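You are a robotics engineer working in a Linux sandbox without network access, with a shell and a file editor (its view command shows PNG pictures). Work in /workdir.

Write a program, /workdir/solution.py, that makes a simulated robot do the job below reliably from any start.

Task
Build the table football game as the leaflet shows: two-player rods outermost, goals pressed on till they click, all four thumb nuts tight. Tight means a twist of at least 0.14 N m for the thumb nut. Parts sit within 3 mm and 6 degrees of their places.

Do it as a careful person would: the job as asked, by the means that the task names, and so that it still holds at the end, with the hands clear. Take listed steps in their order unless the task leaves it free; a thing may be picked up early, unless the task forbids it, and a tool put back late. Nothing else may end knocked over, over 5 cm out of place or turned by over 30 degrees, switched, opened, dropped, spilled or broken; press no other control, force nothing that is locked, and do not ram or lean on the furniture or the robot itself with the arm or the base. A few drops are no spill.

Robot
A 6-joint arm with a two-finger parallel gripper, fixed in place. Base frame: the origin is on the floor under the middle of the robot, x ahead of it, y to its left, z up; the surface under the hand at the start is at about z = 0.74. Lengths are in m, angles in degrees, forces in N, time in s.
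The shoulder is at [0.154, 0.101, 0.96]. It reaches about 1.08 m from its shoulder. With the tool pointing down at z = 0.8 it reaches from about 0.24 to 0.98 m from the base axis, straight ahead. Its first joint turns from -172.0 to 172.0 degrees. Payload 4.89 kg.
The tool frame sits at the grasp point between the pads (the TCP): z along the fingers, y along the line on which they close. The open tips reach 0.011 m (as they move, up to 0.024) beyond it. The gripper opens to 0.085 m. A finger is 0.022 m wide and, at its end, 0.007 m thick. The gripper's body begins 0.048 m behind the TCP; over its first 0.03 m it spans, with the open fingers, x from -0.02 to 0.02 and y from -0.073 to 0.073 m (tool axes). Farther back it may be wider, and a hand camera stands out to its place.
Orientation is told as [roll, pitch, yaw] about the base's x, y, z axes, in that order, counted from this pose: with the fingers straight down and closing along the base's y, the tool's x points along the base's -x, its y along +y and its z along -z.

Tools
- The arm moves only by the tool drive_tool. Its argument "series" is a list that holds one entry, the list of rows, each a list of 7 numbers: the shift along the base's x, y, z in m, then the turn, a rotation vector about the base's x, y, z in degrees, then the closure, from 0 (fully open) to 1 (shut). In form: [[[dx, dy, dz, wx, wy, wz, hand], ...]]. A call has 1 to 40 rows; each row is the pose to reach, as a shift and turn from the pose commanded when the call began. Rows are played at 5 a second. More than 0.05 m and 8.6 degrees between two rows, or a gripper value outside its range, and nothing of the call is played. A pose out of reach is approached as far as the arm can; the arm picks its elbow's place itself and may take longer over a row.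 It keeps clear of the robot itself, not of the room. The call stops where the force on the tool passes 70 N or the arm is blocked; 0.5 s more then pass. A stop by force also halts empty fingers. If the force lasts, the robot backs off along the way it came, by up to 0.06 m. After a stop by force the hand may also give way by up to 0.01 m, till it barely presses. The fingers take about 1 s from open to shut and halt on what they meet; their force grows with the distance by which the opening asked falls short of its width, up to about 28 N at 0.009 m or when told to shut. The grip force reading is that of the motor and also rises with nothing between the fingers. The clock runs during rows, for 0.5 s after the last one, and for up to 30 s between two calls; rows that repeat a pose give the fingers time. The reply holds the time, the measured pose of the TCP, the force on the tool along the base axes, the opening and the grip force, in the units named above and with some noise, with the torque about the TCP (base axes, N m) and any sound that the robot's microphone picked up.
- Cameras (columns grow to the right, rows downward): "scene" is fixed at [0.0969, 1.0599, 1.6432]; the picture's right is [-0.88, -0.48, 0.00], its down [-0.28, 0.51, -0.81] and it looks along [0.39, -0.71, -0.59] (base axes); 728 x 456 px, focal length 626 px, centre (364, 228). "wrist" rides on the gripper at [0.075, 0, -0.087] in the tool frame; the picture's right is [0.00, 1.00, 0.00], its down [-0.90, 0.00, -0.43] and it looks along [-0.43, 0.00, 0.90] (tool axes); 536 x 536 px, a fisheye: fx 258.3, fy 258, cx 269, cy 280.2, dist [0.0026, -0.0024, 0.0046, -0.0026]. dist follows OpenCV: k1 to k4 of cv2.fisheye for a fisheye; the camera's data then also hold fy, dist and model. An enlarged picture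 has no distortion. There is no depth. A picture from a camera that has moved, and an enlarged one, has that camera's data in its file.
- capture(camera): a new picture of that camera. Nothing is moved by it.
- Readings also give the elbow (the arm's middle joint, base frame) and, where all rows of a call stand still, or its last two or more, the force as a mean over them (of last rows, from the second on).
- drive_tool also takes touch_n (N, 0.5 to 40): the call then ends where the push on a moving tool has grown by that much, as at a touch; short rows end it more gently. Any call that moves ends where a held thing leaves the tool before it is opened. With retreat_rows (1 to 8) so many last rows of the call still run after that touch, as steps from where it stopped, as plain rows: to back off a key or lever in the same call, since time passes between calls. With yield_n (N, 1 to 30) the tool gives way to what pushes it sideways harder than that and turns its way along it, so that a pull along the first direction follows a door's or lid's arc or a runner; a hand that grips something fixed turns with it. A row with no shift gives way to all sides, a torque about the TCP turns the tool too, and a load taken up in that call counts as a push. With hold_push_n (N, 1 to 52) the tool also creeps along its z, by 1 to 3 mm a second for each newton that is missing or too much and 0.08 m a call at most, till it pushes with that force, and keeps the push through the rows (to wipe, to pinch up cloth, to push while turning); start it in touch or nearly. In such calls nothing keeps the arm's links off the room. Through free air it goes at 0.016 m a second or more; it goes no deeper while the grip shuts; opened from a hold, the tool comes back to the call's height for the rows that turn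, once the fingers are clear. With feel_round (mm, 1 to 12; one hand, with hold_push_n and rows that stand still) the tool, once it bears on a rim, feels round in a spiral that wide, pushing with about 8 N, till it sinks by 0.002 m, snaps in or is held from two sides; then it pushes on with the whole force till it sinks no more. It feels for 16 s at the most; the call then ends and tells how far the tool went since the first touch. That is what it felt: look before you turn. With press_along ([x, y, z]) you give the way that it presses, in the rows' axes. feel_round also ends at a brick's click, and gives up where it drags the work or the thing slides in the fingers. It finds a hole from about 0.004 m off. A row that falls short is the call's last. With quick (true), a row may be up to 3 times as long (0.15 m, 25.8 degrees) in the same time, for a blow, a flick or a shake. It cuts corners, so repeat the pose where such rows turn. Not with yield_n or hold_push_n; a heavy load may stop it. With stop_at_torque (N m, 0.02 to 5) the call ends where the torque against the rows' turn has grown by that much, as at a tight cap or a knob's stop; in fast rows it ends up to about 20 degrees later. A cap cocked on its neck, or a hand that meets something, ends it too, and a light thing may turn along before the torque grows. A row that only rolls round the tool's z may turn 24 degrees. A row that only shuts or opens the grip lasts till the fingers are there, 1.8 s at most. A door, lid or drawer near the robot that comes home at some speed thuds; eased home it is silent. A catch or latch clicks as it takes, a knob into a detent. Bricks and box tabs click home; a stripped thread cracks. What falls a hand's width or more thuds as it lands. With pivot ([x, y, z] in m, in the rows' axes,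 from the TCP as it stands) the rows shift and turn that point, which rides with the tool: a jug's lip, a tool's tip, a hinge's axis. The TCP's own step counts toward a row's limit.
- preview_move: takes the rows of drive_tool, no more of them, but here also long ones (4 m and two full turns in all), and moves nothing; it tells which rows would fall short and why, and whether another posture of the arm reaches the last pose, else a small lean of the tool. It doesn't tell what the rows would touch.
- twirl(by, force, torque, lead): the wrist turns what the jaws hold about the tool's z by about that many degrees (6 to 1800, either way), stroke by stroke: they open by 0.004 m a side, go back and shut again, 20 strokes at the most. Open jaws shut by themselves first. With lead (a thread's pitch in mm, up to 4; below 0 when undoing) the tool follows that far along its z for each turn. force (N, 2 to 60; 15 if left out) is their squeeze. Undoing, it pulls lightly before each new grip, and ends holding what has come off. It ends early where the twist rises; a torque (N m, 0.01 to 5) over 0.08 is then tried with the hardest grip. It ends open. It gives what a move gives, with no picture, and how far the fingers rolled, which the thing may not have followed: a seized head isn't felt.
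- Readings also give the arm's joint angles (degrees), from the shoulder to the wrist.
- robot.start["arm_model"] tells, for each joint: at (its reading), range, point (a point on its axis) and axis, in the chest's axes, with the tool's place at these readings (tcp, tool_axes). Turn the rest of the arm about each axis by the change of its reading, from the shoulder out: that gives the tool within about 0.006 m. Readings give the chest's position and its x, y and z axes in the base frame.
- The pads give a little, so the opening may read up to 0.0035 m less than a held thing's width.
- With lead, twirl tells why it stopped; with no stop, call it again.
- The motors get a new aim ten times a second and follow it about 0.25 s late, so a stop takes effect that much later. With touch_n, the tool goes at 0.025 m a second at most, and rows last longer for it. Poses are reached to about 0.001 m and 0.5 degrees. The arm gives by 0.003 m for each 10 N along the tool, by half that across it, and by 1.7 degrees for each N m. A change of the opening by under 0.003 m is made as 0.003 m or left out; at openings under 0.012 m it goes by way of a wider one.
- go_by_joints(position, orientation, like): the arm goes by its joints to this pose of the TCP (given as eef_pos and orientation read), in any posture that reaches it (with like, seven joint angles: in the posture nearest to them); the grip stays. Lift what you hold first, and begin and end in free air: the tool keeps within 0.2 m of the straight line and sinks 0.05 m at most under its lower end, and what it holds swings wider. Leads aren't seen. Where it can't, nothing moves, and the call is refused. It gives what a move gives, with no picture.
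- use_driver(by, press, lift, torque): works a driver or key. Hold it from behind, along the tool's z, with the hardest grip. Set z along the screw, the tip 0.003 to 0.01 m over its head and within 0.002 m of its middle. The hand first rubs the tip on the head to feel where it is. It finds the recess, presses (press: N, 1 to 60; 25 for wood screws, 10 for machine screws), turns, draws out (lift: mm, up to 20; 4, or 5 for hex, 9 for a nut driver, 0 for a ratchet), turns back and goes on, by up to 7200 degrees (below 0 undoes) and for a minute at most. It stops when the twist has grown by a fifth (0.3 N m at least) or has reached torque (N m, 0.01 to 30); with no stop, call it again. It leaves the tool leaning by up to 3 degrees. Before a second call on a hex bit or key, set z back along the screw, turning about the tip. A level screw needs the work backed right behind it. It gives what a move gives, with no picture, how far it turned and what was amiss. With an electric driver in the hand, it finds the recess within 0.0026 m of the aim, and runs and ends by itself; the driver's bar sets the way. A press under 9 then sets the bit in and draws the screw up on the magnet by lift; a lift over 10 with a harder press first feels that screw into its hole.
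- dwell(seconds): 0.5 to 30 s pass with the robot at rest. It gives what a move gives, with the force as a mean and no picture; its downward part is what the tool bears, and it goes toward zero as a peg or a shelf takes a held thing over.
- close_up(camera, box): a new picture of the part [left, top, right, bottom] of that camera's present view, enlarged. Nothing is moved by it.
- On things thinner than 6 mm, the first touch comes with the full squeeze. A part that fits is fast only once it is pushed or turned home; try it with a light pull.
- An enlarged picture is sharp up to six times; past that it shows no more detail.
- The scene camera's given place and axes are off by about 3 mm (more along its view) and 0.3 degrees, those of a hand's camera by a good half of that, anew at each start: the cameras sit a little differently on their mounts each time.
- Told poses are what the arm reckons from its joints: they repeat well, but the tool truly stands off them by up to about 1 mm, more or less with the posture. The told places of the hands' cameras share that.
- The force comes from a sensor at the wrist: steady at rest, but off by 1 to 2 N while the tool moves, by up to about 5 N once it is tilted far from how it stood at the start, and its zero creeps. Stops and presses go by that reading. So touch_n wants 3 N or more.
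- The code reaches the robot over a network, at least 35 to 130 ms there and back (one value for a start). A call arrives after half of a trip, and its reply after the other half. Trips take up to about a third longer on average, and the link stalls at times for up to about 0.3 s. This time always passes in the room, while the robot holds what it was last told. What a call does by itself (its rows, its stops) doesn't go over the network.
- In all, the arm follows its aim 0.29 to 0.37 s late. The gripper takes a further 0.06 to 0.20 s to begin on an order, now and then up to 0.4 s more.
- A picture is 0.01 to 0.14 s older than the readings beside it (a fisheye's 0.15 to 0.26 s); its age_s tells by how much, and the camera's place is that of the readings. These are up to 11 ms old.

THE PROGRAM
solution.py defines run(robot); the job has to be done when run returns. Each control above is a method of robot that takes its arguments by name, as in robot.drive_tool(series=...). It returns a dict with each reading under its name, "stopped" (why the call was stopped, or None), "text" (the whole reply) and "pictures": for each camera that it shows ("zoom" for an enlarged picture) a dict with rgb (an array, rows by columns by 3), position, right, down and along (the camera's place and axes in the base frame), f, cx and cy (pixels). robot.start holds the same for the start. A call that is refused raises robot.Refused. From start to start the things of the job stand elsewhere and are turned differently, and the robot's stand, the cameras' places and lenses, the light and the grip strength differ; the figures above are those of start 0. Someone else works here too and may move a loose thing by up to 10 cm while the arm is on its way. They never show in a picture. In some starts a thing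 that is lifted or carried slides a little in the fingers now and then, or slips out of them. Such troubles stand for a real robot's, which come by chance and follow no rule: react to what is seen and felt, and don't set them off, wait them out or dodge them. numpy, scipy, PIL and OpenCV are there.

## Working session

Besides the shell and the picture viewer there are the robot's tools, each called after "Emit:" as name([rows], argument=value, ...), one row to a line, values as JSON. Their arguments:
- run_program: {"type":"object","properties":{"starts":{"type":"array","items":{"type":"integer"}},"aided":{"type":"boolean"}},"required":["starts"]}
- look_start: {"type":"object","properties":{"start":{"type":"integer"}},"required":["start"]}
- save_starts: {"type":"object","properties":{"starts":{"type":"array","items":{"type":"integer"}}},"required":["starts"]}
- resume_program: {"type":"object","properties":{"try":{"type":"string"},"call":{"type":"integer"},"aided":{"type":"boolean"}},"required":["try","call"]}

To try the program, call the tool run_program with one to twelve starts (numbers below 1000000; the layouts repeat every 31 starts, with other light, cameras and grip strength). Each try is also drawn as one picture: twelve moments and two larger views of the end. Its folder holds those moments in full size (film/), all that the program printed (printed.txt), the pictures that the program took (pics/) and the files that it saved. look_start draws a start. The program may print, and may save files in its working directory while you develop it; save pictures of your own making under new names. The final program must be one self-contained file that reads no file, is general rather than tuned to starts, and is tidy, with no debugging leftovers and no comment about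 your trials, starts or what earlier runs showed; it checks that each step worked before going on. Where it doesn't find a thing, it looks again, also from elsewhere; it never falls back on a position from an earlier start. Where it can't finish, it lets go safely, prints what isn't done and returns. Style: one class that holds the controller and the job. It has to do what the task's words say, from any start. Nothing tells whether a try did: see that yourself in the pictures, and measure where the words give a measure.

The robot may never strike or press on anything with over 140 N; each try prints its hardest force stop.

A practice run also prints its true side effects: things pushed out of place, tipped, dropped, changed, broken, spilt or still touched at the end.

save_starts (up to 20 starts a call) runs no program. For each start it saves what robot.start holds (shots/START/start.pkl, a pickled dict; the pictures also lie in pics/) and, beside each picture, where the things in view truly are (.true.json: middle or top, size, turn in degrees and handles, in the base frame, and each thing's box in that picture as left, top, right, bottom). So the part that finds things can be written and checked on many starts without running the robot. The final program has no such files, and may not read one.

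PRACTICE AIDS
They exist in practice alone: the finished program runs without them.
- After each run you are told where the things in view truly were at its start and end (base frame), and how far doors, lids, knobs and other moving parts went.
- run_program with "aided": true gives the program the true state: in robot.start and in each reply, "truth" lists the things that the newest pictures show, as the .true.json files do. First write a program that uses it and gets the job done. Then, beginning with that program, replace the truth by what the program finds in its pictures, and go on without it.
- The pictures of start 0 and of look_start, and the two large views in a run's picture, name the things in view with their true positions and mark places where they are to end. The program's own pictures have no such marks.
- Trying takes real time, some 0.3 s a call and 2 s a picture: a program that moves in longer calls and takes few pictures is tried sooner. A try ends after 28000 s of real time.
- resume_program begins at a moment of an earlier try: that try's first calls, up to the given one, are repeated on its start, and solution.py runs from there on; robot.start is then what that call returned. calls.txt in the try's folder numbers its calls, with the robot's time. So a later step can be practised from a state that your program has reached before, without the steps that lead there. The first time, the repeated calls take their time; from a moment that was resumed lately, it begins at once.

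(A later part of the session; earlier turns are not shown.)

```bash
cd /workdir && ls && ls dev && wc -l src/*.py && awk 'length>118 {print FILENAME": "FNR}' src/*.py; cat dev/build.sh; cat dev/t1.py; ls runs | tail -30
```

```text
dev
pics
runs
shots
solution.py
src
start0
__pycache__
_all.py
a.png
a.txt
b.txt
band.py
bench.py
build.sh
calbase.py
col.py
col2.py
col3.py
dims.py
dims2.py
drops.txt
ed.py
ex.py
feas.py
flip.py
flip2.py
hook.py
inhand.py
lg.sh
lib.py
ln.sh
m.png
m1.png
m2.png
m3.png
m4.png
mock.py
mont.py
nutmap.py
o_1.png
o_10.png
o_11.png
o_13.png
o_2.png
o_3.png
o_4.png
o_5.png
o_6.png
o_7.png
o_8.png
o_9.png
p2.py
p3.py
picks.py
props.py
py.sh
reachmap.py
resume.txt
rv.py
s1.py
s2.py
s3.py
sm.sh
sol_017.py
sol_018.py
sol_019.py
sol_021.py
src_019
src_021
src_025
src_026
st
sv.py
sv2.py
sv3.py
t1.py
t2.py
t3.py
t4.py
t5.py
t_survey.py
tr.py
truth.py
vis.py
  192 src/a_geometry.py
  220 src/b_models.py
  174 src/c_vision.py
  255 src/d_search.py
  203 src/e_arm.py
  817 src/f_control.py
 1861 total
#!/bin/bash
# build.sh [tail file] : concatenates the sources (and an optional test tail) into solution.py
cd /workdir; cat src/*.py $1 > solution.py


def run(robot):
    import sys; sys.path.insert(0,'/workdir/dev'); import hook
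    hook.install(globals())
    g=TableFootball(hook.Spy(robot))
    if robot.start['time']>1:
        hook.restore(globals(),g,open('/workdir/dev/resume.txt').read().strip())
        g.survey=lambda:None; step=g.do_step; g.do_step=lambda s:s.part or step(s)
    g.build()
024_start46
024_start47
025_start45
025_start48
025_start49
025_start50
025_start62
025_start63
025_start64
025_start65
025_start66
025_start67
025_start68
025_start69
026_start64
026_start68
026_start70
026_start71
026_start72
026_start73
026_start74
026_start75
026_start76
026_start77
026_start78
026_start80
027_start73
027_start80
028_start73
029_start80
```

```bash
cd /workdir && cat src/f_control.py | head -420
```

```text
class Trouble(Exception):
    """An attempt went wrong; the step can be tried again."""


class Failure(Exception):
    """The job can not be finished."""


class TableFootball:
    """The controller and the job."""

    HOVER = 0.085                       # how far the tool stands back to look at a part
    DETOUR = 10                         # the cost of having to take a part a second time
    NUT_TORQUE = 0.25                   # N m
    STATIONS = (0.55, 0.22, -0.10, -0.40, -0.68)

    def __init__(self, robot):
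        self.robot = robot
        self.reading = robot.start
        self.aim = self.tool()          # the commanded pose
        self.opening = FULL_OPENING
        self.zero = self.wrench()
        self.correction = np.eye(4)
        self.kinds = kit()
        self.steps = leaflet_steps()
        self.things = []
        self.pitch = self.table = self.bare = None
        self.headroom = 0.018           # the room kept on the way from place to place
        self.back = 1.012               # the room's wall is beyond this x
        self.load = self.held = None    # the part in the hand and its pose in the tool's frame
        self.grasp = None               # the way in which it was taken
        self.misses = []                # the tool's poses at grasps that failed

    # ------------------------------------------------------------- moving

    def tool(self):
        return shift(*self.reading['eef_pos']) @ turn('xyz', *self.reading['orientation']) @ DOWN

    def wrench(self):
        return np.r_[self.reading.get('mean force', self.reading['force']), self.reading['ft_torque']]

    def holding(self):
        return self.reading['width'] > max(self.grasp.width - 4.7 * MM, 0.5 * MM)

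    def order(self, control, **arguments):
        try:
            self.reading = control(**arguments)
        except self.robot.Refused as refusal:
            raise Trouble(f'a move was refused: {refusal}')

    def drive(self, poses, **options):
        """Plays the poses as rows. Returns whether the last of them was reached."""
        closure = float(np.clip(1 - self.opening / FULL_OPENING, 0, 1))
        while poses:
            rows = []
            for pose in poses[:40]:
                swing = np.degrees(motion_of(pose @ inverse(self.aim))[3:])
                if np.linalg.norm(swing) > 170:
                    break
                rows.append([*map(float, np.r_[pose[:3, 3] - self.aim[:3, 3], swing]), closure])
            self.order(self.robot.drive_tool, series=[rows], **options)
            line, poses = [self.aim] + poses[:len(rows)], poses[len(rows):]
            distance, angle = apart(line[-1], self.tool())
            reached = not self.reading['stopped'] and distance < 0.02 and angle < 4
            self.aim = line[-1] if reached else nearest_on(line, self.tool())
            if self.load and not self.holding():
                raise Trouble('it has left the fingers')
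            if not reached:
                return False
        return True

    def move(self, pose, stride=0.03, swing=8.0, rest=0, **options):
        return self.drive(path(self.aim, pose, stride, swing) + [pose] * rest, **options)

    def set_fingers(self, opening):
        self.opening = opening
        self.drive([self.aim] * 2)

    def known(self, *without):
        return [(thing.shape, thing.pose) for thing in self.things
                if not any(thing is other for other in without)]

    @staticmethod
    def hand(opening, whole=True):
        return hand_model(round(np.clip(opening, 0, FULL_OPENING) / 0.002) * 0.002, whole)

    def has_room(self, tool, opening, known, room, load=None):
        """Whether the hand, with its load, keeps that much room from the known things."""
        bodies = [(self.hand(opening), tool), (wrist_model(), wrist_at(tool).fourth)]
        bodies += [(load.shape, tool @ self.held)] if load else []
        corners = np.vstack([carry(pose, shape.corners) for shape, pose in bodies])
        return (corners[:, 0].max() < self.back and corners[:, 2].min() > TABLE
                and all(gap(*body, *other, room) >= room for body in bodies for other in known))

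    def travel(self, target):
        """Goes up, across and down to the pose, high enough to clear everything."""
        start, known = self.aim, self.known(self.load)
        opening = max(self.opening, self.reading['width'])
        lowest = max(start[2, 3], target[2, 3])
        for height, inset in itertools.product(np.arange(lowest, max(lowest, 1.1) + MM, 0.015), (2.0, 0.85)):
            first, last = (within_reach(shift(z=height - pose[2, 3]) @ pose) for pose in (start, target))
            way = [first, *(shift(x=min(0, inset - pose[0, 3])) @ pose for pose in (first, last)), last]
            if all(self.has_room(pose, opening, known, self.headroom, self.load)
                   for pose in [first] + route(way, 0.025, 8)):
                break
        lifted = shift(z=min(0.04, height - start[2, 3]) if self.load else 0) @ start
        poses = route([start, lifted], 0.015, 8) + route([lifted, first], 0.04, 12) + [first]
        poses += route(way, 0.06, 15) + [last] * 2 + route([last, target], 0.03, 12) + [target] * 2
        if not self.drive(poses, quick=True):
            self.headroom = min(self.headroom + 0.02, 0.06)
            raise Trouble(f"the way was cut short: {self.reading['stopped']}")
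        off, play = motion_of(inverse(self.aim) @ self.tool()), np.repeat([MM, 0.008], 3)
        self.aim = self.aim @ small_motion(off - off.clip(-play, play) / 2)

    # ------------------------------------------------------------ looking

    def look(self):
        view = view_of(self.robot.capture(camera='wrist')['pictures']['wrist'], self.correction)
        view.hiders = [(self.hand(self.reading['width'], False), self.tool())]
        return view

    def look_at(self, place, height, yaw, side=0):
        """A view of the place, leaning outward if it is far; the yaw counts from the arm's direction."""
        self.opening = self.opening if self.load else FULL_OPENING
        spot = shift(*place[:2], TABLE) @ turn('z', heading(place - FIRST_JOINT))
        for rise, lean in sorted(itertools.product(range(10), range(5)), key=sum):
            pose = tool_pose([0, 0, height + 0.02 * rise], yaw - 12) @ shift(x=-0.04)
            pose = spot @ turn('xy', side, -10 * lean) @ pose
            easy = reachable(pose) and wrist_at(pose).stretch < EASY_STRETCH
            if easy and self.has_room(pose, self.opening, self.known(self.load), 0.02, self.load):
                self.travel(pose)
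                break
        return self.look()

    def views_round(self, place):
        """More and more views: of the place, if one is given, and then of the whole table."""
        for height, yaw in ((0.22, 0), (0.3, 100), (0.3, -100)) if place is not None else ():
            yield self.look_at(place, height, yaw)
        for x, yaw, order in ((0.72, 100, 1), (0.45, 0, -1), (0.9, -100, 1)):
            for y in self.STATIONS[::order]:
                yield self.look_at(np.array([x, y, TABLE]), 0.27, yaw)

    def on_table(self, place, reach=0.85):
        near = self.pitch is None or np.linalg.norm(place - self.pitch.pose[:3, 3]) < reach
        return near and (place[:2] > self.table[0]).all() and place[1] < self.table[1, 1]

    def place(self, thing, pose):
        """Notes where the thing is, with its y upward if its looks allow it; the room's wall is beyond it."""
        shape, axis = thing.shape, pose[:3, 2] * np.sign(pose[2, 2] + 0.3)
        if not shape.period:
            tilt = 0 if thing.name == 'ball' or axis[2] > 0.97 else np.degrees(np.arccos(axis[2]))
            yaw = heading(axis) + 90 if tilt else heading(self.pitch.pose[:, 0])
            pose = shift(*carry(pose, shape.middle)) @ turn('xz', tilt, yaw) @ shift(*-shape.middle)
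        elif shape.period == 180 and pose[2, 1] < -0.5:
            pose = pose @ turn('z', 180)
        thing.pose = pose
        spare = -0.03 if thing.name == 'leaflet' else 0.012
        self.back = max(self.back, carry(pose, shape.corners)[:, 0].max() + spare)

    def add_thing(self, name, shape, pose):
        if pose is not None:
            self.things.append(Record(name=name, shape=shape, pose=None, seat=None))
            self.place(self.things[-1], pose)
            return self.things[-1]

    def spot(self, name, shape, views, reach=0.85):
        pose = find(views, shape, shape.rests, self.known(), lambda place: self.on_table(place, reach))
        return self.add_thing(name, shape, pose)

    def candidates(self, shape, place):
        """More and more places that look like the model, each with the number of times that it came up before."""
        earlier = []
        for view in self.views_round(place):
            most = len(earlier) + 2
            for match, pose in search(view, shape, shape.rests + shape.fallen, self.known()):
                near = carry(pose, shape.middle)
                tried = sum(np.linalg.norm(near - other) < 0.04 for other in earlier)
                if match > 0.2 + 0.2 * tried and self.on_table(near) and len(earlier) < most:
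                    earlier.append(near)
                    yield near, tried

    def search_for(self, name, shape, place=None):
        """Looks for a thing, and measures what looks like it from three sides.

        A doubtful find is taken only if nothing better turns up on the whole table.
        """
        best, found = 0, None
        for near, tried in self.candidates(shape, place):
            views = [self.look_at(near, 0.14 + shape.radius / 2, 60 * tried, side) for side in (0, 25, -25)]
            merit, pose = find_fallen(views, shape, self.known(), near, self.on_table)
            if merit > best:
                best, found = merit, pose
            if best > 1.25 - 0.12 * shape.shaded:
                break
        if found is None:
            raise (Failure if place is None else Trouble)(f'the {name} is not to be seen')
        return self.add_thing(name, shape, found)

    def find_again(self, part):
        self.forget(part)
        return self.search_for(part.name, part.shape, middle_of(part))

    def forget(self, thing):
        self.things = [other for other in self.things if other is not thing]

    def survey(self):
        """Looks over the table, measures the camera's mount and finds everything."""
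        views = []
        for y in self.STATIONS[::1 if self.aim[1, 3] > -0.1 else -1]:
            self.travel(within_reach(tool_pose([0.63, y, 1.04], -90, 8)))
            views.append(self.look())
        self.table = table_bounds(views)
        self.bare = np.any([evidence(view, 'table', []) > 0 for view in views], axis=0)
        self.pitch = self.spot('board', pitch_model(), views) or self.search_for('board', pitch_model())
        self.calibrate()
        for view in views:
            view.pose, view.maps = view.told @ self.correction, {}
        for name, shape in (('leaflet', leaflet_model()), ('rod rack', rod_rack_model()),
                            ('wall rack', wall_rack_model()), ('tray', tray_model())):
            self.spot(name, shape, views)
        self.spot('peg board', peg_board_model(), views, reach=1.1)
        for name, one in self.kinds.items():
            for step in self.steps:
                if step.name == name:
                    self.spot(name, one.shape, views)

    def calibrate(self):
        """Finds how the camera sits on the hand from views of the board from all round."""
        sights = []
        for yaw in (-135, -45, 45, 135):
            place = self.pitch.pose[:3, 3] + [-0.04, 0, 0.19]
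            self.travel(tool_pose(place, yaw + heading(place - FIRST_JOINT) - 12))
            view = self.look()
            pose, share, _ = fit([view], self.pitch.shape, self.pitch.pose, (5, 5, 5, 1, 1, 1), 6 * MM)
            if share > 0.5:
                sights.append((view.told, inverse(view.pose) @ pose))
        level = levelled(self.pitch.pose, TABLE + BOARD * MM)

        def misfit(guess):
            camera, board = small_motion(guess[:6]), level @ small_motion(guess[6:])
            scatter = [motion_of(inverse(board) @ told @ camera @ seen) / np.repeat([0.3 * MM, 0.002], 3)
                       for told, seen in sights]
            return np.concatenate([*scatter, guess / [*[2 * MM] * 3, *[0.004] * 3, 1, 1, 0.5 * MM, 0.001, 0.001, 1]])

        best = least_squares(misfit, np.zeros(12), x_scale=MM, loss='soft_l1').x
        self.correction, self.pitch.pose = small_motion(best[:6]), level @ small_motion(best[6:])

    def measure_board(self, view):
        """Measures the board anew, and moves the parts that sit on it along."""
        seated, shape = self.seated(), self.pitch.shape
        start = levelled(self.pitch.pose, TABLE + BOARD * MM)
        pose, share, count = fit([view], shape, start, (1.5, 1.5, 0.7, 0.1, 0.1, 0.4), 3 * MM, self.known(self.pitch))
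        if share < 0.6 and count > 40:
            pose, share, count = fit([view], shape, start, (6, 6, 0.7, 0.1, 0.1, 2), 10 * MM, self.known(self.pitch))
        moved = share < 0.6 and count > 40
        if moved:
            views = (self.look_at(start[:3, 3], 0.3, yaw) for yaw in (0, 90, -90))
            poses = (find([other], shape, shape.rests, self.known(self.pitch, *seated), self.on_table)
                     for other in views)
            pose = next((pose for pose in poses if pose is not None), start)
        self.pitch.pose = pose
        for thing in seated:
            thing.pose = pose @ thing.seat
        if moved:
            raise Trouble('the board is not where it was')

    def locate(self, part, view):
        """Measures a loose part, near where it was. Returns whether the view shows it."""
        rests = part.shape.rests if part.pose[2, 2] > 0.9 else []
        pose = find([view], part.shape, rests, self.known(part), self.on_table, part.pose)
        if pose is None:
            pose, share, count = fit_resting(view, part.shape, part.pose, self.known(part), 3 * MM)
            if share < 0.7 or count < 60:
                return False
        self.place(part, pose)
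        return True

    def measure_load(self, view):
        """Measures how the part lies between the fingers; it may have slid down or tilted there."""
        def judged(start, freedom, reach, head_start=0):
            pose, share, _ = fit([view], shape, start, freedom, reach, axes=tool)
            moved = (carry(pose, shape.middle) - carry(expected, shape.middle)) / MM
            slip = np.linalg.norm(moved) + abs(np.degrees(motion_of(pose @ inverse(expected))[3:] @ tool[:3, 1]))
            likely = moved[2] < 3 and (ball or slip < 6 or share > 0.65)
            merit = edge_support(view, shape, pose) + (head_start - min(slip, 8)) * (1.5 if ball else 4)
            return Record(rank=(likely, merit), share=share, pose=pose)

        part, tool = self.load, self.tool()
        shape, expected, ball = part.shape, tool @ self.held, part.name == 'ball'
        roll = 10 if shape.slack else 0.3
        freedom = (2, 0.8, 1.5, roll, 1.5, 0.3) if shape.period else (2, 0.8, 0.3, 0.2, 0.2, 0.2)
        fits = [judged(tool @ shift(y=by * MM) @ self.held, freedom, 2 * MM, 2.5) for by in (0, -1.2, 1.2)]
        slips = ([shift(x=by * MM) for by in (-3, 3)] if ball else
                 [shift(z=drop * MM) @ turn('y', tilt) for drop in (0, 6) for tilt in (0, -5, 5, -12, 12)])
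        starts = [tool @ slip @ self.held for slip in slips]
        starts.append(slid_to_match(view, shape, max(fits, key=lambda one: one.rank).pose, tool[:3, 0], 0.02))
        looser = (freedom, 2 * MM) if ball else ((4, 0.8, 4, roll, 4, 0.3), 4 * MM)
        best = max(fits + [judged(start, *looser) for start in starts], key=lambda one: one.rank)
        pose = best.pose
        if best.share < (0.3 if ball else 0.45):
            raise Trouble('it is not seen in the hand')
        turned = inverse(pose) @ right_way_round([view], shape, pose, [], 0.02)
        if turned[0, 0] < 0:
            self.held = self.held @ turned
            raise Trouble('it is the other way round')
        distance, angle = apart(expected, pose)
        part.pose, self.held = pose, inverse(tool) @ pose
        if distance > 4 * MM or angle > (12 if shape.slack else 3):
            raise Trouble('it has slid in the fingers')

    def sits(self, part, seat, view):
        """Whether the view shows the part in the seat."""
        goal = self.pitch.pose @ seat
        roll = 3 if part.shape.slack else 1
        freedom = (1.5, 1.5, 1.5, 1, roll, 1) if part.shape.period else (1.5, 1.5, 0.7, 0.3, 0.3, 0.3)
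        pose, share, _ = fit([view], part.shape, goal, freedom, 4 * MM, self.known(part))
        if share > 0.45:
            part.pose = pose = right_way_round([view], part.shape, pose, self.known(part), 0.02)
        distance, angle = apart(goal, pose)
        return share > 0.45 and distance < 2.7 * MM and angle < 5

    # ----------------------------------------------------------- grasping

    def neighbours(self, part, more=()):
        """The other things, the nearest first."""
        return sorted(self.known(part) + list(more), key=lambda other: gap(part.shape, part.pose, *other, 0.06))

    def steps_aside(self):
        """Level shifts along and across the board, the shortest first."""
        return [(self.pitch.pose @ turn('z', yaw))[:3, 0] * reach
                for reach in (0.02, 0.035, 0.05, 0.07, 0.09) for yaw in range(0, 360, 30)]

    def way_out(self, part, tool, grasp):
        """The pose from which the shut hand can lift the part without catching on the game; or None."""
        game = [(thing.shape, thing.pose) for thing in self.seated()]
        bodies = (part.shape, grasp.held), (self.hand(grasp.width), UPRIGHT)
        for step in (0 * Z, -0.04 * tool[:3, 2], *(step + 4 * MM * Z for step in self.steps_aside())):
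            aside = shift(*step) @ tool
            way = route([tool, aside, shift(z=0.08) @ aside], 0.01, 8)
            if reachable(aside) and all(gap(shape, pose @ place, *other, 0) > -MM / 2
                                        for pose in way for other in game for shape, place in bodies):
                return aside

    def plan(self, part, goal=None, more=()):
        """The best way to take the part; it has a cost of infinity if there is none.

        Best is a grasp that can fit it at the goal; else one that can stand it up elsewhere.
        """
        best, others = Record(cost=np.inf), self.neighbours(part, more)
        for grasp in self.kinds[part.name].grasps:
            detour = self.DETOUR * (goal is None or not grasp.fits)
            if grasp.cost + detour > best.cost:
                continue
            tool = part.pose @ grasp.tool
            lacking = TABLE + MM - carry(tool, self.hand(grasp.width).corners)[:, 2].min()
            tool = shift(z=np.clip(lacking, 0, 4 * MM)) @ tool
            hover = tool @ shift(z=-self.HOVER)
            if tool[2, 2] > -0.55 or not all(map(reachable, (tool, shift(z=0.04) @ tool, hover))):
                continue
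            cost = grasp.cost + 6 * (1 + tool[2, 2]) + abs(roll_of(tool) - roll_of(self.aim)) / 400
            cost += 200 * max(0, wrist_at(tool).stretch - EASY_STRETCH)
            cost += 4 * sum(np.dot(apart(tool, miss), (1, MM)) < 0.02 for miss in self.misses)
            if cost + detour > best.cost or not self.has_room(tool, grasp.width + 8 * MM, others, 1.5 * MM):
                continue
            left = self.setting(part, goal, grasp, grasp.held, others)
            cost += self.DETOUR * (left is None or left[2, 2] < 0.99)
            left = self.stance_for(part, grasp, grasp.held) if left is None else left
            cost += 20 * (2 if left is None else 1 - left[2, 2])
            for spare, room, extra in ((9 * MM, 5 * MM, 0), (9 * MM, 2.5 * MM, 1.5), (4 * MM, 1.5 * MM, 4)):
                opening = min(grasp.width + 2 * spare, FULL_OPENING)
                if (cost + extra < best.cost and self.has_room(tool, opening, [(part.shape, part.pose)], MM)
                        and all(self.has_room(tool @ shift(z=-back), opening, others, room)
                                for back in (0, 0.02, 0.045, self.HOVER))
                        and (aside := self.way_out(part, tool, grasp)) is not None):
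                    best = Record(cost=cost + extra, tool=tool, hover=hover, aside=aside,
                                  opening=opening, grasp=grasp)
        return best

    def can_set(self, tool, grasp, known):
        return (all(map(reachable, (tool, shift(z=0.08) @ tool, tool @ shift(z=-0.07))))
                and self.has_room(tool, grasp.width + 0.01, known, 1.5 * MM))

    def setting(self, part, goal, grasp, held, known):
        """The goal, turned as far as the part allows it, such that the hand can fit the part there; or None."""
        screws = part.name == 'thumb nut'
        crooked = np.linalg.norm(carry(held, part.shape.middle)[:2]) > 2.5 * MM or held[2, 2] > -0.998
        if goal is None or not grasp.fits or screws and crooked:
            return None
        goals = sorted((goal @ turn('z', yaw) for yaw in range(0, 360, part.shape.period or 45)),
                       key=lambda one: (float if screws else abs)(roll_of(one @ inverse(held))))
        goals += [goal @ turn('y', roll) for roll in (20, -20, 40, -40, 55, -55) if part.shape.slack]
        for one in goals:
            tool = one @ inverse(held)
            if abs(tool[2, 1]) < 0.62 and self.can_set(tool, grasp, known):
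                return one

    def stance_for(self, part, grasp, held):
        """The most upright pose, over z = 0, in which the hand can let the part go; or None."""
        yaws = range(0, 360, part.shape.period or 360)
        stances = [stance @ turn('z', yaw) for stance in part.shape.stances for yaw in yaws]
        for stance in sorted(stances, key=lambda stance: -stance[2, 2]):
            tool = stance @ inverse(held)
            lacking = 2 * MM - carry(tool, self.hand(grasp.width + 0.01).corners)[:, 2].min()
            if tool[2, 2] < -0.55 and lacking < 0.01:
                return shift(z=max(lacking, 0)) @ stance

    def leads_clear(self, part, step, known):
        """Whether the part can slide by the step to a place where the hand can take it from above."""
        slid = [shift(*share * step + 3 * MM * Z) @ part.pose for share in (0.2, 0.4, 0.6, 0.8, 1)]
        tools = [(shift(*step) @ part.pose @ grasp.tool, grasp.width + 0.018)
                 for grasp in self.kinds[part.name].grasps if grasp.cost < 1]
        return (all(gap(part.shape, pose, *other, 0) >= 0 for pose in slid for other in known)
                and any(reachable(tool) and self.has_room(tool, opening, known, 2 * MM) for tool, opening in tools))

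    def drags(self, part):
        """Ways to drag the part clear: the opening, and the tool's poses from coming to leaving."""
        known, corners = self.neighbours(part), carry(part.pose, part.shape.corners)
        top = corners[corners[:, 2] > corners[:, 2].max() - MM].mean(0)
```

```bash
cd /workdir && sed -n 420,820p src/f_control.py
```

```text
        top = corners[corners[:, 2] > corners[:, 2].max() - MM].mean(0)
        steps = [step for step in self.steps_aside() if self.leads_clear(part, step, known)][:8]
        steps += [unit(step) * 0.015 for step in steps]
        for opening, press in fingertip_presses():
            tool = shift(*top) @ turn('z', heading(self.pitch.pose[:, 0])) @ press
            if reachable(tool) and self.has_room(tool, opening, known, 2 * MM):
                for step, back in itertools.product(steps, (0.07 * Z, -0.07 * tool[:3, 2])):
                    way = [shift(*move) @ tool for move in (back, 0 * Z, step, step + back)]
                    if all(map(reachable, way)) and all(self.has_room(pose, opening, known, 2 * MM)
                                                        for pose in route(way, 0.015, 8)):
                        yield opening, way

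    def drag_clear(self, part):
        """Drags a part that can not be taken where it lies, with a fingertip on its top."""
        self.opening, way = next(self.drags(part), (self.opening, None))
        if way is None:
            self.find_again(part)
            raise Trouble('there is no way to hold it')
        self.travel(way[0])
        self.move(shift(z=4 * MM) @ way[1], 0.005, rest=2, touch_n=7)
        self.zero = self.wrench()
        while self.wrench()[2] - self.zero[2] < 4 and self.aim[2, 3] > way[1][2, 3] - 9 * MM:
            self.move(shift(z=-MM) @ self.aim, rest=2)
        self.move(way[2] @ inverse(way[1]) @ self.aim, 3 * MM, rest=2, touch_n=8)
        part.pose = shift(*(self.aim - way[1])[:2, 3]) @ part.pose
        self.move(way[3] @ inverse(way[2]) @ self.aim, 0.01)

    def approach(self, part, goal):
        """Brings the open hand over the part. Returns the part, the plan, and the views that showed it there."""
        views = []
        for _ in range(7):
            plan = self.plan(part, goal)
            if plan.cost == np.inf and views:
                self.drag_clear(part)
                raise Trouble('it had to be dragged clear')
            if plan.cost == np.inf:
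                view = self.look_at(part.pose[:3, 3], 0.16, 0)
            else:
                distance, angle = apart(self.aim, plan.hover)
                self.opening = plan.opening
                if views and distance < 0.02 and angle < 12:
                    return part, plan, views
                self.travel(plan.hover)
                if len(views) > 2:
                    return part, plan, views
                view = self.look()
            before = middle_of(part)
            seen = self.locate(part, view)
            part = part if seen else self.find_again(part)
            views = [view] + views if np.linalg.norm(middle_of(part) - before) < 4 * MM else [view] * seen
            part.pose = right_way_round(views, part.shape, part.pose, self.known(part))
        raise Trouble('it is not seen clearly')

    def pick(self, part, goal):
        """Takes the part, if it can be done in a way that suits the goal."""
        part, plan, views = self.approach(part, goal)
        above, self.grasp = plan.tool @ shift(z=-0.06), plan.grasp
        self.drive(path(self.aim, above, 0.01, 3) + path(above, plan.tool, 0.005, 3), touch_n=7)
        try:
            if apart(self.tool(), plan.tool)[0] > 3 * MM:
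                raise Trouble('the fingers met something')
            view = self.look()
            pose, share, count = fit_resting(view, part.shape, part.pose, self.known(part), 3 * MM)
            if count > 25 and (share < 0.45 or np.linalg.norm((pose - part.pose)[:2, 3]) > 4 * MM):
                raise Trouble('it is no longer between the fingers')
            self.set_fingers(0)
            if not self.holding() or self.reading['width'] > self.grasp.widest:
                self.set_fingers(plan.opening)
                raise Trouble('the fingers did not get it')
        except Trouble:
            self.misses.append(plan.tool)
            self.move(plan.hover)
            self.find_again(part)
            raise
        x, _, z = (inverse(self.tool()) @ part.pose - self.grasp.held)[:3, 3]
        turned = inverse(part.pose) @ right_way_round([view, *views], part.shape, part.pose, self.known(part))
        self.load, self.held = part, shift(x, 0, z) @ self.grasp.held @ turned
        if not self.drive(route([plan.tool, plan.aside], 0.005, 3), touch_n=10):
            self.misses.append(plan.tool)
            self.move(plan.tool, 0.005)
            self.let_go()
            raise Trouble('it does not come free')

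    def let_go(self):
        part, self.load = self.load, None
        part.pose = self.tool() @ self.held
        self.set_fingers(min(max(self.grasp.width, self.reading['width']) + 0.01, FULL_OPENING))
        self.move(self.aim @ shift(z=-0.07), 0.012)

    def ledges(self, part, stance):
        """Poses of a side wall that lies flat, with room for a finger under its edge."""
        bases = [self.pitch.pose @ shift(x, y) @ turn('z', 90) for x in (0, -0.06, 0.06) for y in (-0.06, 0.06)]
        bases += [rack.pose @ shift(y=y, z=rack.shape.high[2])
                  for rack in self.loose('wall rack') for y in np.arange(-0.08, 0.09, 0.02)]
        for base, yaw in itertools.product(bases, (0, 180)):
            spot = base @ turn('z', yaw) @ shift(*-carry(stance, part.shape.middle)[:2]) @ stance
            if all(gap(part.shape, shift(z=5 * MM) @ spot, *other, 4 * MM) >= 4 * MM for other in self.known(part)):
                yield spot

    def free_spots(self, part, stance):
        """Poses of the part in that stance on the bare table, the nearest first."""
        others = self.known(part)
        room = cv2.distanceTransform(np.uint8(self.bare), cv2.DIST_L2, 3) * CELL
        places = sorted(itertools.product(np.arange(0.36, 0.88, 0.03), np.arange(-0.6, 0.61, 0.03)),
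                        key=lambda place: np.linalg.norm(place - part.pose[:2, 3]))
        places = [place for place in places if 0.38 < np.linalg.norm(place - FIRST_JOINT[:2]) < 0.82]
        for place, yaw in itertools.product(places, range(0, 360, 45)):
            spot = shift(*place, TABLE) @ turn('z', yaw) @ stance
            cells = ((carry(spot, part.shape.skin)[:, :2] - PLAN_CORNER) / CELL).astype(int)
            near_game = (np.abs(carry(inverse(self.pitch.pose) @ spot, part.shape.skin)[:, :2]) < 0.21).all(1)
            if (room[cells[:, 1], cells[:, 0]].min() > 0.02 and not near_game.any()
                    and all(gap(part.shape, spot, *other, 0.035) >= 0.035 for other in others)):
                yield spot

    def spot_for_load(self, goal):
        """Where to set the load down such that it is best taken up again."""
        part, known = self.load, self.known(self.load)
        stance = self.stance_for(part, self.grasp, self.held)
        if stance is None:
            stance = self.tool() @ self.held
            stance = shift(*-stance[:2, 3], 0.01 - carry(stance, part.shape.corners)[:, 2].min()) @ stance
        spots = self.free_spots(part, stance)
        if part.name == 'side wall' and stance[2, 2] < 0.5:
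            spots = itertools.chain(self.ledges(part, stance), spots)
        best, found, before = np.inf, None, part.pose
        spots = (spot for spot in spots if self.can_set(spot @ inverse(self.held), self.grasp, known))
        for spot in itertools.islice(spots, 24):
            self.place(part, spot)
            cost = self.plan(part, goal).cost - self.DETOUR * (goal is None)
            if found is None or cost < best - 0.5:
                best, found = cost, spot
            if best < 2:
                break
        part.pose = before
        if found is None:
            raise Trouble('there is no room to set it down')
        return found

    def set_aside(self, goal=None):
        """Stands the load on the table, where it can be taken anew."""
        spot = self.spot_for_load(goal)
        self.travel(shift(z=0.015) @ spot @ inverse(self.held))
        if self.move(shift(z=-0.035) @ self.aim, 1.5 * MM, touch_n=4):
            raise Trouble('it did not meet the table')
        part = self.load
        self.let_go()
        self.place(part, spot)

    # ------------------------------------------------------------ fitting

    def over(self, seat, height):
        """The tool's pose that holds the load so high over the seat."""
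        return self.pitch.pose @ shift(z=height) @ seat @ inverse(self.held)

    def height_over(self, seat):
        return (inverse(self.pitch.pose) @ self.tool() @ self.held)[2, 3] - seat[2, 3]

    def borne(self):
        """Whether something holds the load up, at its middle or at an end."""
        felt = self.wrench() - self.zero
        return felt[2] > 2 or np.linalg.norm(felt[3:5]) > 0.2

    def eased(self):
        """The commanded pose, having given way sideways to the guides that the load runs in."""
        felt = self.wrench() - self.zero
        if np.linalg.norm(felt[:2]) < 1.5 and abs(felt[5]) < 0.12:
            return self.aim
        return shift(*felt[:2] * 0.15 * MM) @ about(self.aim[:3, 3], felt[5] * 1.7) @ self.aim

    def wiggle(self, size):
        """Rubs the load round on what it bears on, so that it finds its way in."""
        middle, poses = (self.aim @ self.held)[:3, 3], []
        for k in range(1, 17):
            angle, reach = k * np.pi / 4, size * min(k / 6, 1, (16 - k) / 5)
            twist = np.degrees(0.7 * reach / max(self.load.shape.radius, 0.05)) * np.sin(1.5 * angle)
            poses.append(shift(reach * np.cos(angle), reach * np.sin(angle)) @ about(middle, twist) @ self.aim)
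        self.drive(poses + poses[-1:] * 2)

    def lower(self, seat, entry, floor):
        """Feels the load down its guides till it bears, no higher than the floor over its seat."""
        snags = []
        for _ in range(70):
            height = self.height_over(seat)
            if height < -8 * MM:
                raise Trouble('it met nothing at its seat')
            if not self.borne():
                stride = 4 * MM if entry - 0.012 > height > 6 * MM else 2.2 * MM
                self.move(shift(z=-stride) @ self.eased(), stride / 2, rest=2)
            elif height < floor * (1 + 0.2 * len(snags)):
                return
            else:
                snags = [earlier for earlier in snags if earlier < height + 4 * MM] + [height]
                if len(snags) > 5:
                    break
                self.wiggle((1 + 0.5 * len(snags)) * MM)
        raise Trouble('it does not go in')

    def line_up(self, seat):
        """Measures the load and the board, and brings the load just over its guides."""
        kind = self.kinds[self.load.name]
        self.travel(self.over(seat, max(kind.entry + 0.012, 0.075 - seat[2, 3] - kind.shape.low[2])))
        self.zero = self.wrench()
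        view = self.look()
        self.measure_load(view)
        self.measure_board(view)
        aside = seat @ shift(x=-kind.stand_off)
        way = [self.aim, self.over(aside, self.height_over(seat) - 4 * MM), self.over(aside, kind.entry + 3 * MM)]
        poses = route(way, 4 * MM, 3) + route([way[-1], self.over(seat, kind.entry + 1.5 * MM)], 2 * MM, 3)
        if not self.drive(poses + poses[-1:] * 2, touch_n=7) and self.height_over(seat) > kind.entry + 6 * MM:
            raise Trouble('something is in its way')

    def is_fast(self):
        """Tries the load with a light pull."""
        start = self.tool()[2, 3]
        for _ in range(30):
            self.move(shift(z=0.7 * MM) @ self.eased(), rest=2)
            pull = self.zero[2] - self.wrench()[2]
            if pull > 2.2:
                self.move(shift(z=-pull * GIVE) @ self.aim)
                return True
            if self.tool()[2, 3] > start + 2.5 * MM:
                break
        return False

    def press_home(self, seat):
        """Presses the goal on its pins till it clicks."""
        clicked, push = False, 0
        while not clicked and push < 32 and self.height_over(seat) > -4 * MM:
            self.move(shift(z=-1.5 * MM) @ self.eased(), rest=4)
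            clicked = re.search('heard.*(snap|click)', self.reading['text'])
            push = self.wrench()[2] - self.zero[2]
        self.move(shift(z=push * GIVE) @ self.aim, rest=2)
        if not clicked and not self.is_fast():
            raise Trouble('it does not click')

    def start_thread(self):
        """Turns the nut on to its thread without letting go."""
        stud = carry(self.tool() @ self.held, self.load.shape.middle)
        poses = [shift(z=-angle / 360 * MM) @ about(stud, -angle) @ self.aim
                 for angle in np.linspace(0, ROLL_LIMIT - 5 - roll_of(self.aim), 24)]
        self.drive(poses + poses[-1:] * 2, quick=True)
        if not self.is_fast():
            raise Trouble('it has not caught its thread')

    def is_tight(self):
        """Grips the nut, and measures the twist that it bears."""
        start, zero, twist = self.aim, self.wrench()[5], 0
        self.set_fingers(0)
        while twist < 0.75 * self.NUT_TORQUE and apart(start, self.aim)[1] < 8:
            self.move(self.aim @ turn('z', 1), rest=2)
            twist = self.wrench()[5] - zero
        self.set_fingers(0.03)
        self.move(start)
        return twist >= 0.75 * self.NUT_TORQUE

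    def tighten(self, seat):
        """Runs the nut down its stud till it is tight."""
        nut, self.load = self.load, None
        stud = carry(self.tool() @ self.held, nut.shape.middle)
        on_rail = (self.pitch.pose @ seat)[2, 3] + tip_reach(self.grasp.width)
        self.set_fingers(0.03)
        for _ in range(8):
            height = np.clip(self.aim[2, 3], on_rail + 4 * MM, on_rail + 7 * MM)
            self.move(tool_pose([*stud[:2], height], heading(-self.aim[:, 0])))
            self.order(self.robot.twirl, by=1800, force=15, torque=self.NUT_TORQUE, lead=1.0)
            self.aim = self.tool()
            if self.reading['width'] < self.grasp.width / 2:
                self.forget(nut)
                raise Trouble('it has left its stud')
            if self.reading['stopped'] and self.is_tight():
                return self.move(shift(z=0.05) @ self.aim, 0.012)
        raise Failure('a thumb nut does not get tight')

    def fit_in(self, seat):
        """Sets the load into its seat and makes sure that it sits."""
        part, kind = self.load, self.kinds[self.load.name]
        self.line_up(seat)
        self.lower(seat, kind.entry, kind.bears)
        if 'nut' in part.name:
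            self.start_thread()
            self.tighten(seat)
        elif 'goal' in part.name:
            self.press_home(seat)
            self.let_go()
        else:
            self.let_go()
            view, seat = self.look(), levelled(seat, seat[2, 3])
            self.measure_board(view)
            views = itertools.chain([view], (self.look_at(part.pose[:3, 3], 0.2, yaw) for yaw in (90, -90)))
            if not any(self.sits(part, seat, view) for view in views):
                raise Trouble('it does not sit in its place')
        part.pose, part.seat = self.pitch.pose @ seat, seat

    # ------------------------------------------------------------ the job

    def loose(self, name):
        return [thing for thing in self.things if thing.name == name and thing.seat is None]

    def seated(self):
        return [thing for thing in self.things if thing.seat is not None]

    def on_board(self, thing):
        place = carry(inverse(self.pitch.pose), middle_of(thing))
        return (np.abs(place[:2]) < self.pitch.shape.high[:2]).all()

    def recover(self):
        """Brings the hand into free air after a mishap, and finds a part that it has lost."""
        lost = self.load if self.load and not self.holding() else None
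        if lost:
            self.load, lost.pose = None, self.tool() @ self.held
            self.forget(lost)
        start = self.aim
        self.move(within_reach(shift(z=0.03) @ start), 0.005, rest=2)
        if self.load and self.zero[2] - self.wrench()[2] > 7:
            self.move(start, 0.005)
            self.let_go()
        if lost:
            self.find_again(lost)

    def persist(self, attempt, subject):
        """Repeats the attempt until it succeeds, recovering from each mishap."""
        mishap = False
        for _ in range(16):
            try:
                if mishap:
                    mishap = False
                    self.recover()
                if attempt(subject):
                    return
            except Trouble as trouble:
                print(f'{subject.name}: {trouble}')
                mishap = True
        raise Failure(f'{subject.name}: giving up')

    def do_step(self, step):
        """Fetches a part and fits it, or stands it aside for a better hold. Returns whether it sits."""
        goal = self.pitch.pose @ step.seat
        if self.load is None:
            parts = self.loose(step.name) or [self.search_for(step.name, self.kinds[step.name].shape)]
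            parts = [part for part in parts if self.on_board(part)] or parts
            self.pick(min(parts, key=lambda part: self.plan(part, goal).cost), goal)
            step.tries = 0
        part, step.tries = self.load, step.tries + 1
        setting = self.setting(part, goal, self.grasp, self.held, self.known(part))
        if setting is None or step.tries > 3:
            self.set_aside(goal)
        else:
            self.fit_in(inverse(self.pitch.pose) @ setting)
            step.part = part
        return step.part is not None

    def make_room(self, step):
        """Moves a part of this later step away if the game would grow over it, or between it and the arm.

        Returns whether none such is left.
        """
        game = [(self.kinds[one.name].shape, self.pitch.pose @ one.seat) for one in self.steps if one.part is None]
        for part in self.loose(step.name) if self.load is None else ():
            far = not reachable(tool_pose(middle_of(part) + 0.02 * Z))
            if far or any(gap(part.shape, part.pose, *other, 0.08) < 0.08 for other in game):
                now, later = (self.plan(part, more=more).cost for more in ((), game))
                if later > now + 0.9 or far and now < np.inf:
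                    self.pick(part, None)
                    break
        if self.load is None:
            return True
        self.set_aside()
        return False

    def retire(self):
        """Sets down what is still in the hand, and takes the hand clear."""
        for _ in range(3):
            try:
                if self.load and self.holding():
                    self.set_aside()
                self.load = None
                self.move(within_reach(shift(z=0.1) @ self.aim))
                return
            except Trouble as trouble:
                print(trouble)

    def build(self):
        try:
            self.survey()
            for step in self.steps[:2]:
                self.persist(self.do_step, step)
            for step in self.steps[12:]:
                self.persist(self.make_room, step)
            for step in self.steps[2:]:
                self.persist(self.do_step, step)
        except (Trouble, Failure) as failure:
            print(failure)
        self.retire()
        print('Not done:', [step.name for step in self.steps if step.part is None])


def run(robot):
    TableFootball(robot).build()
```

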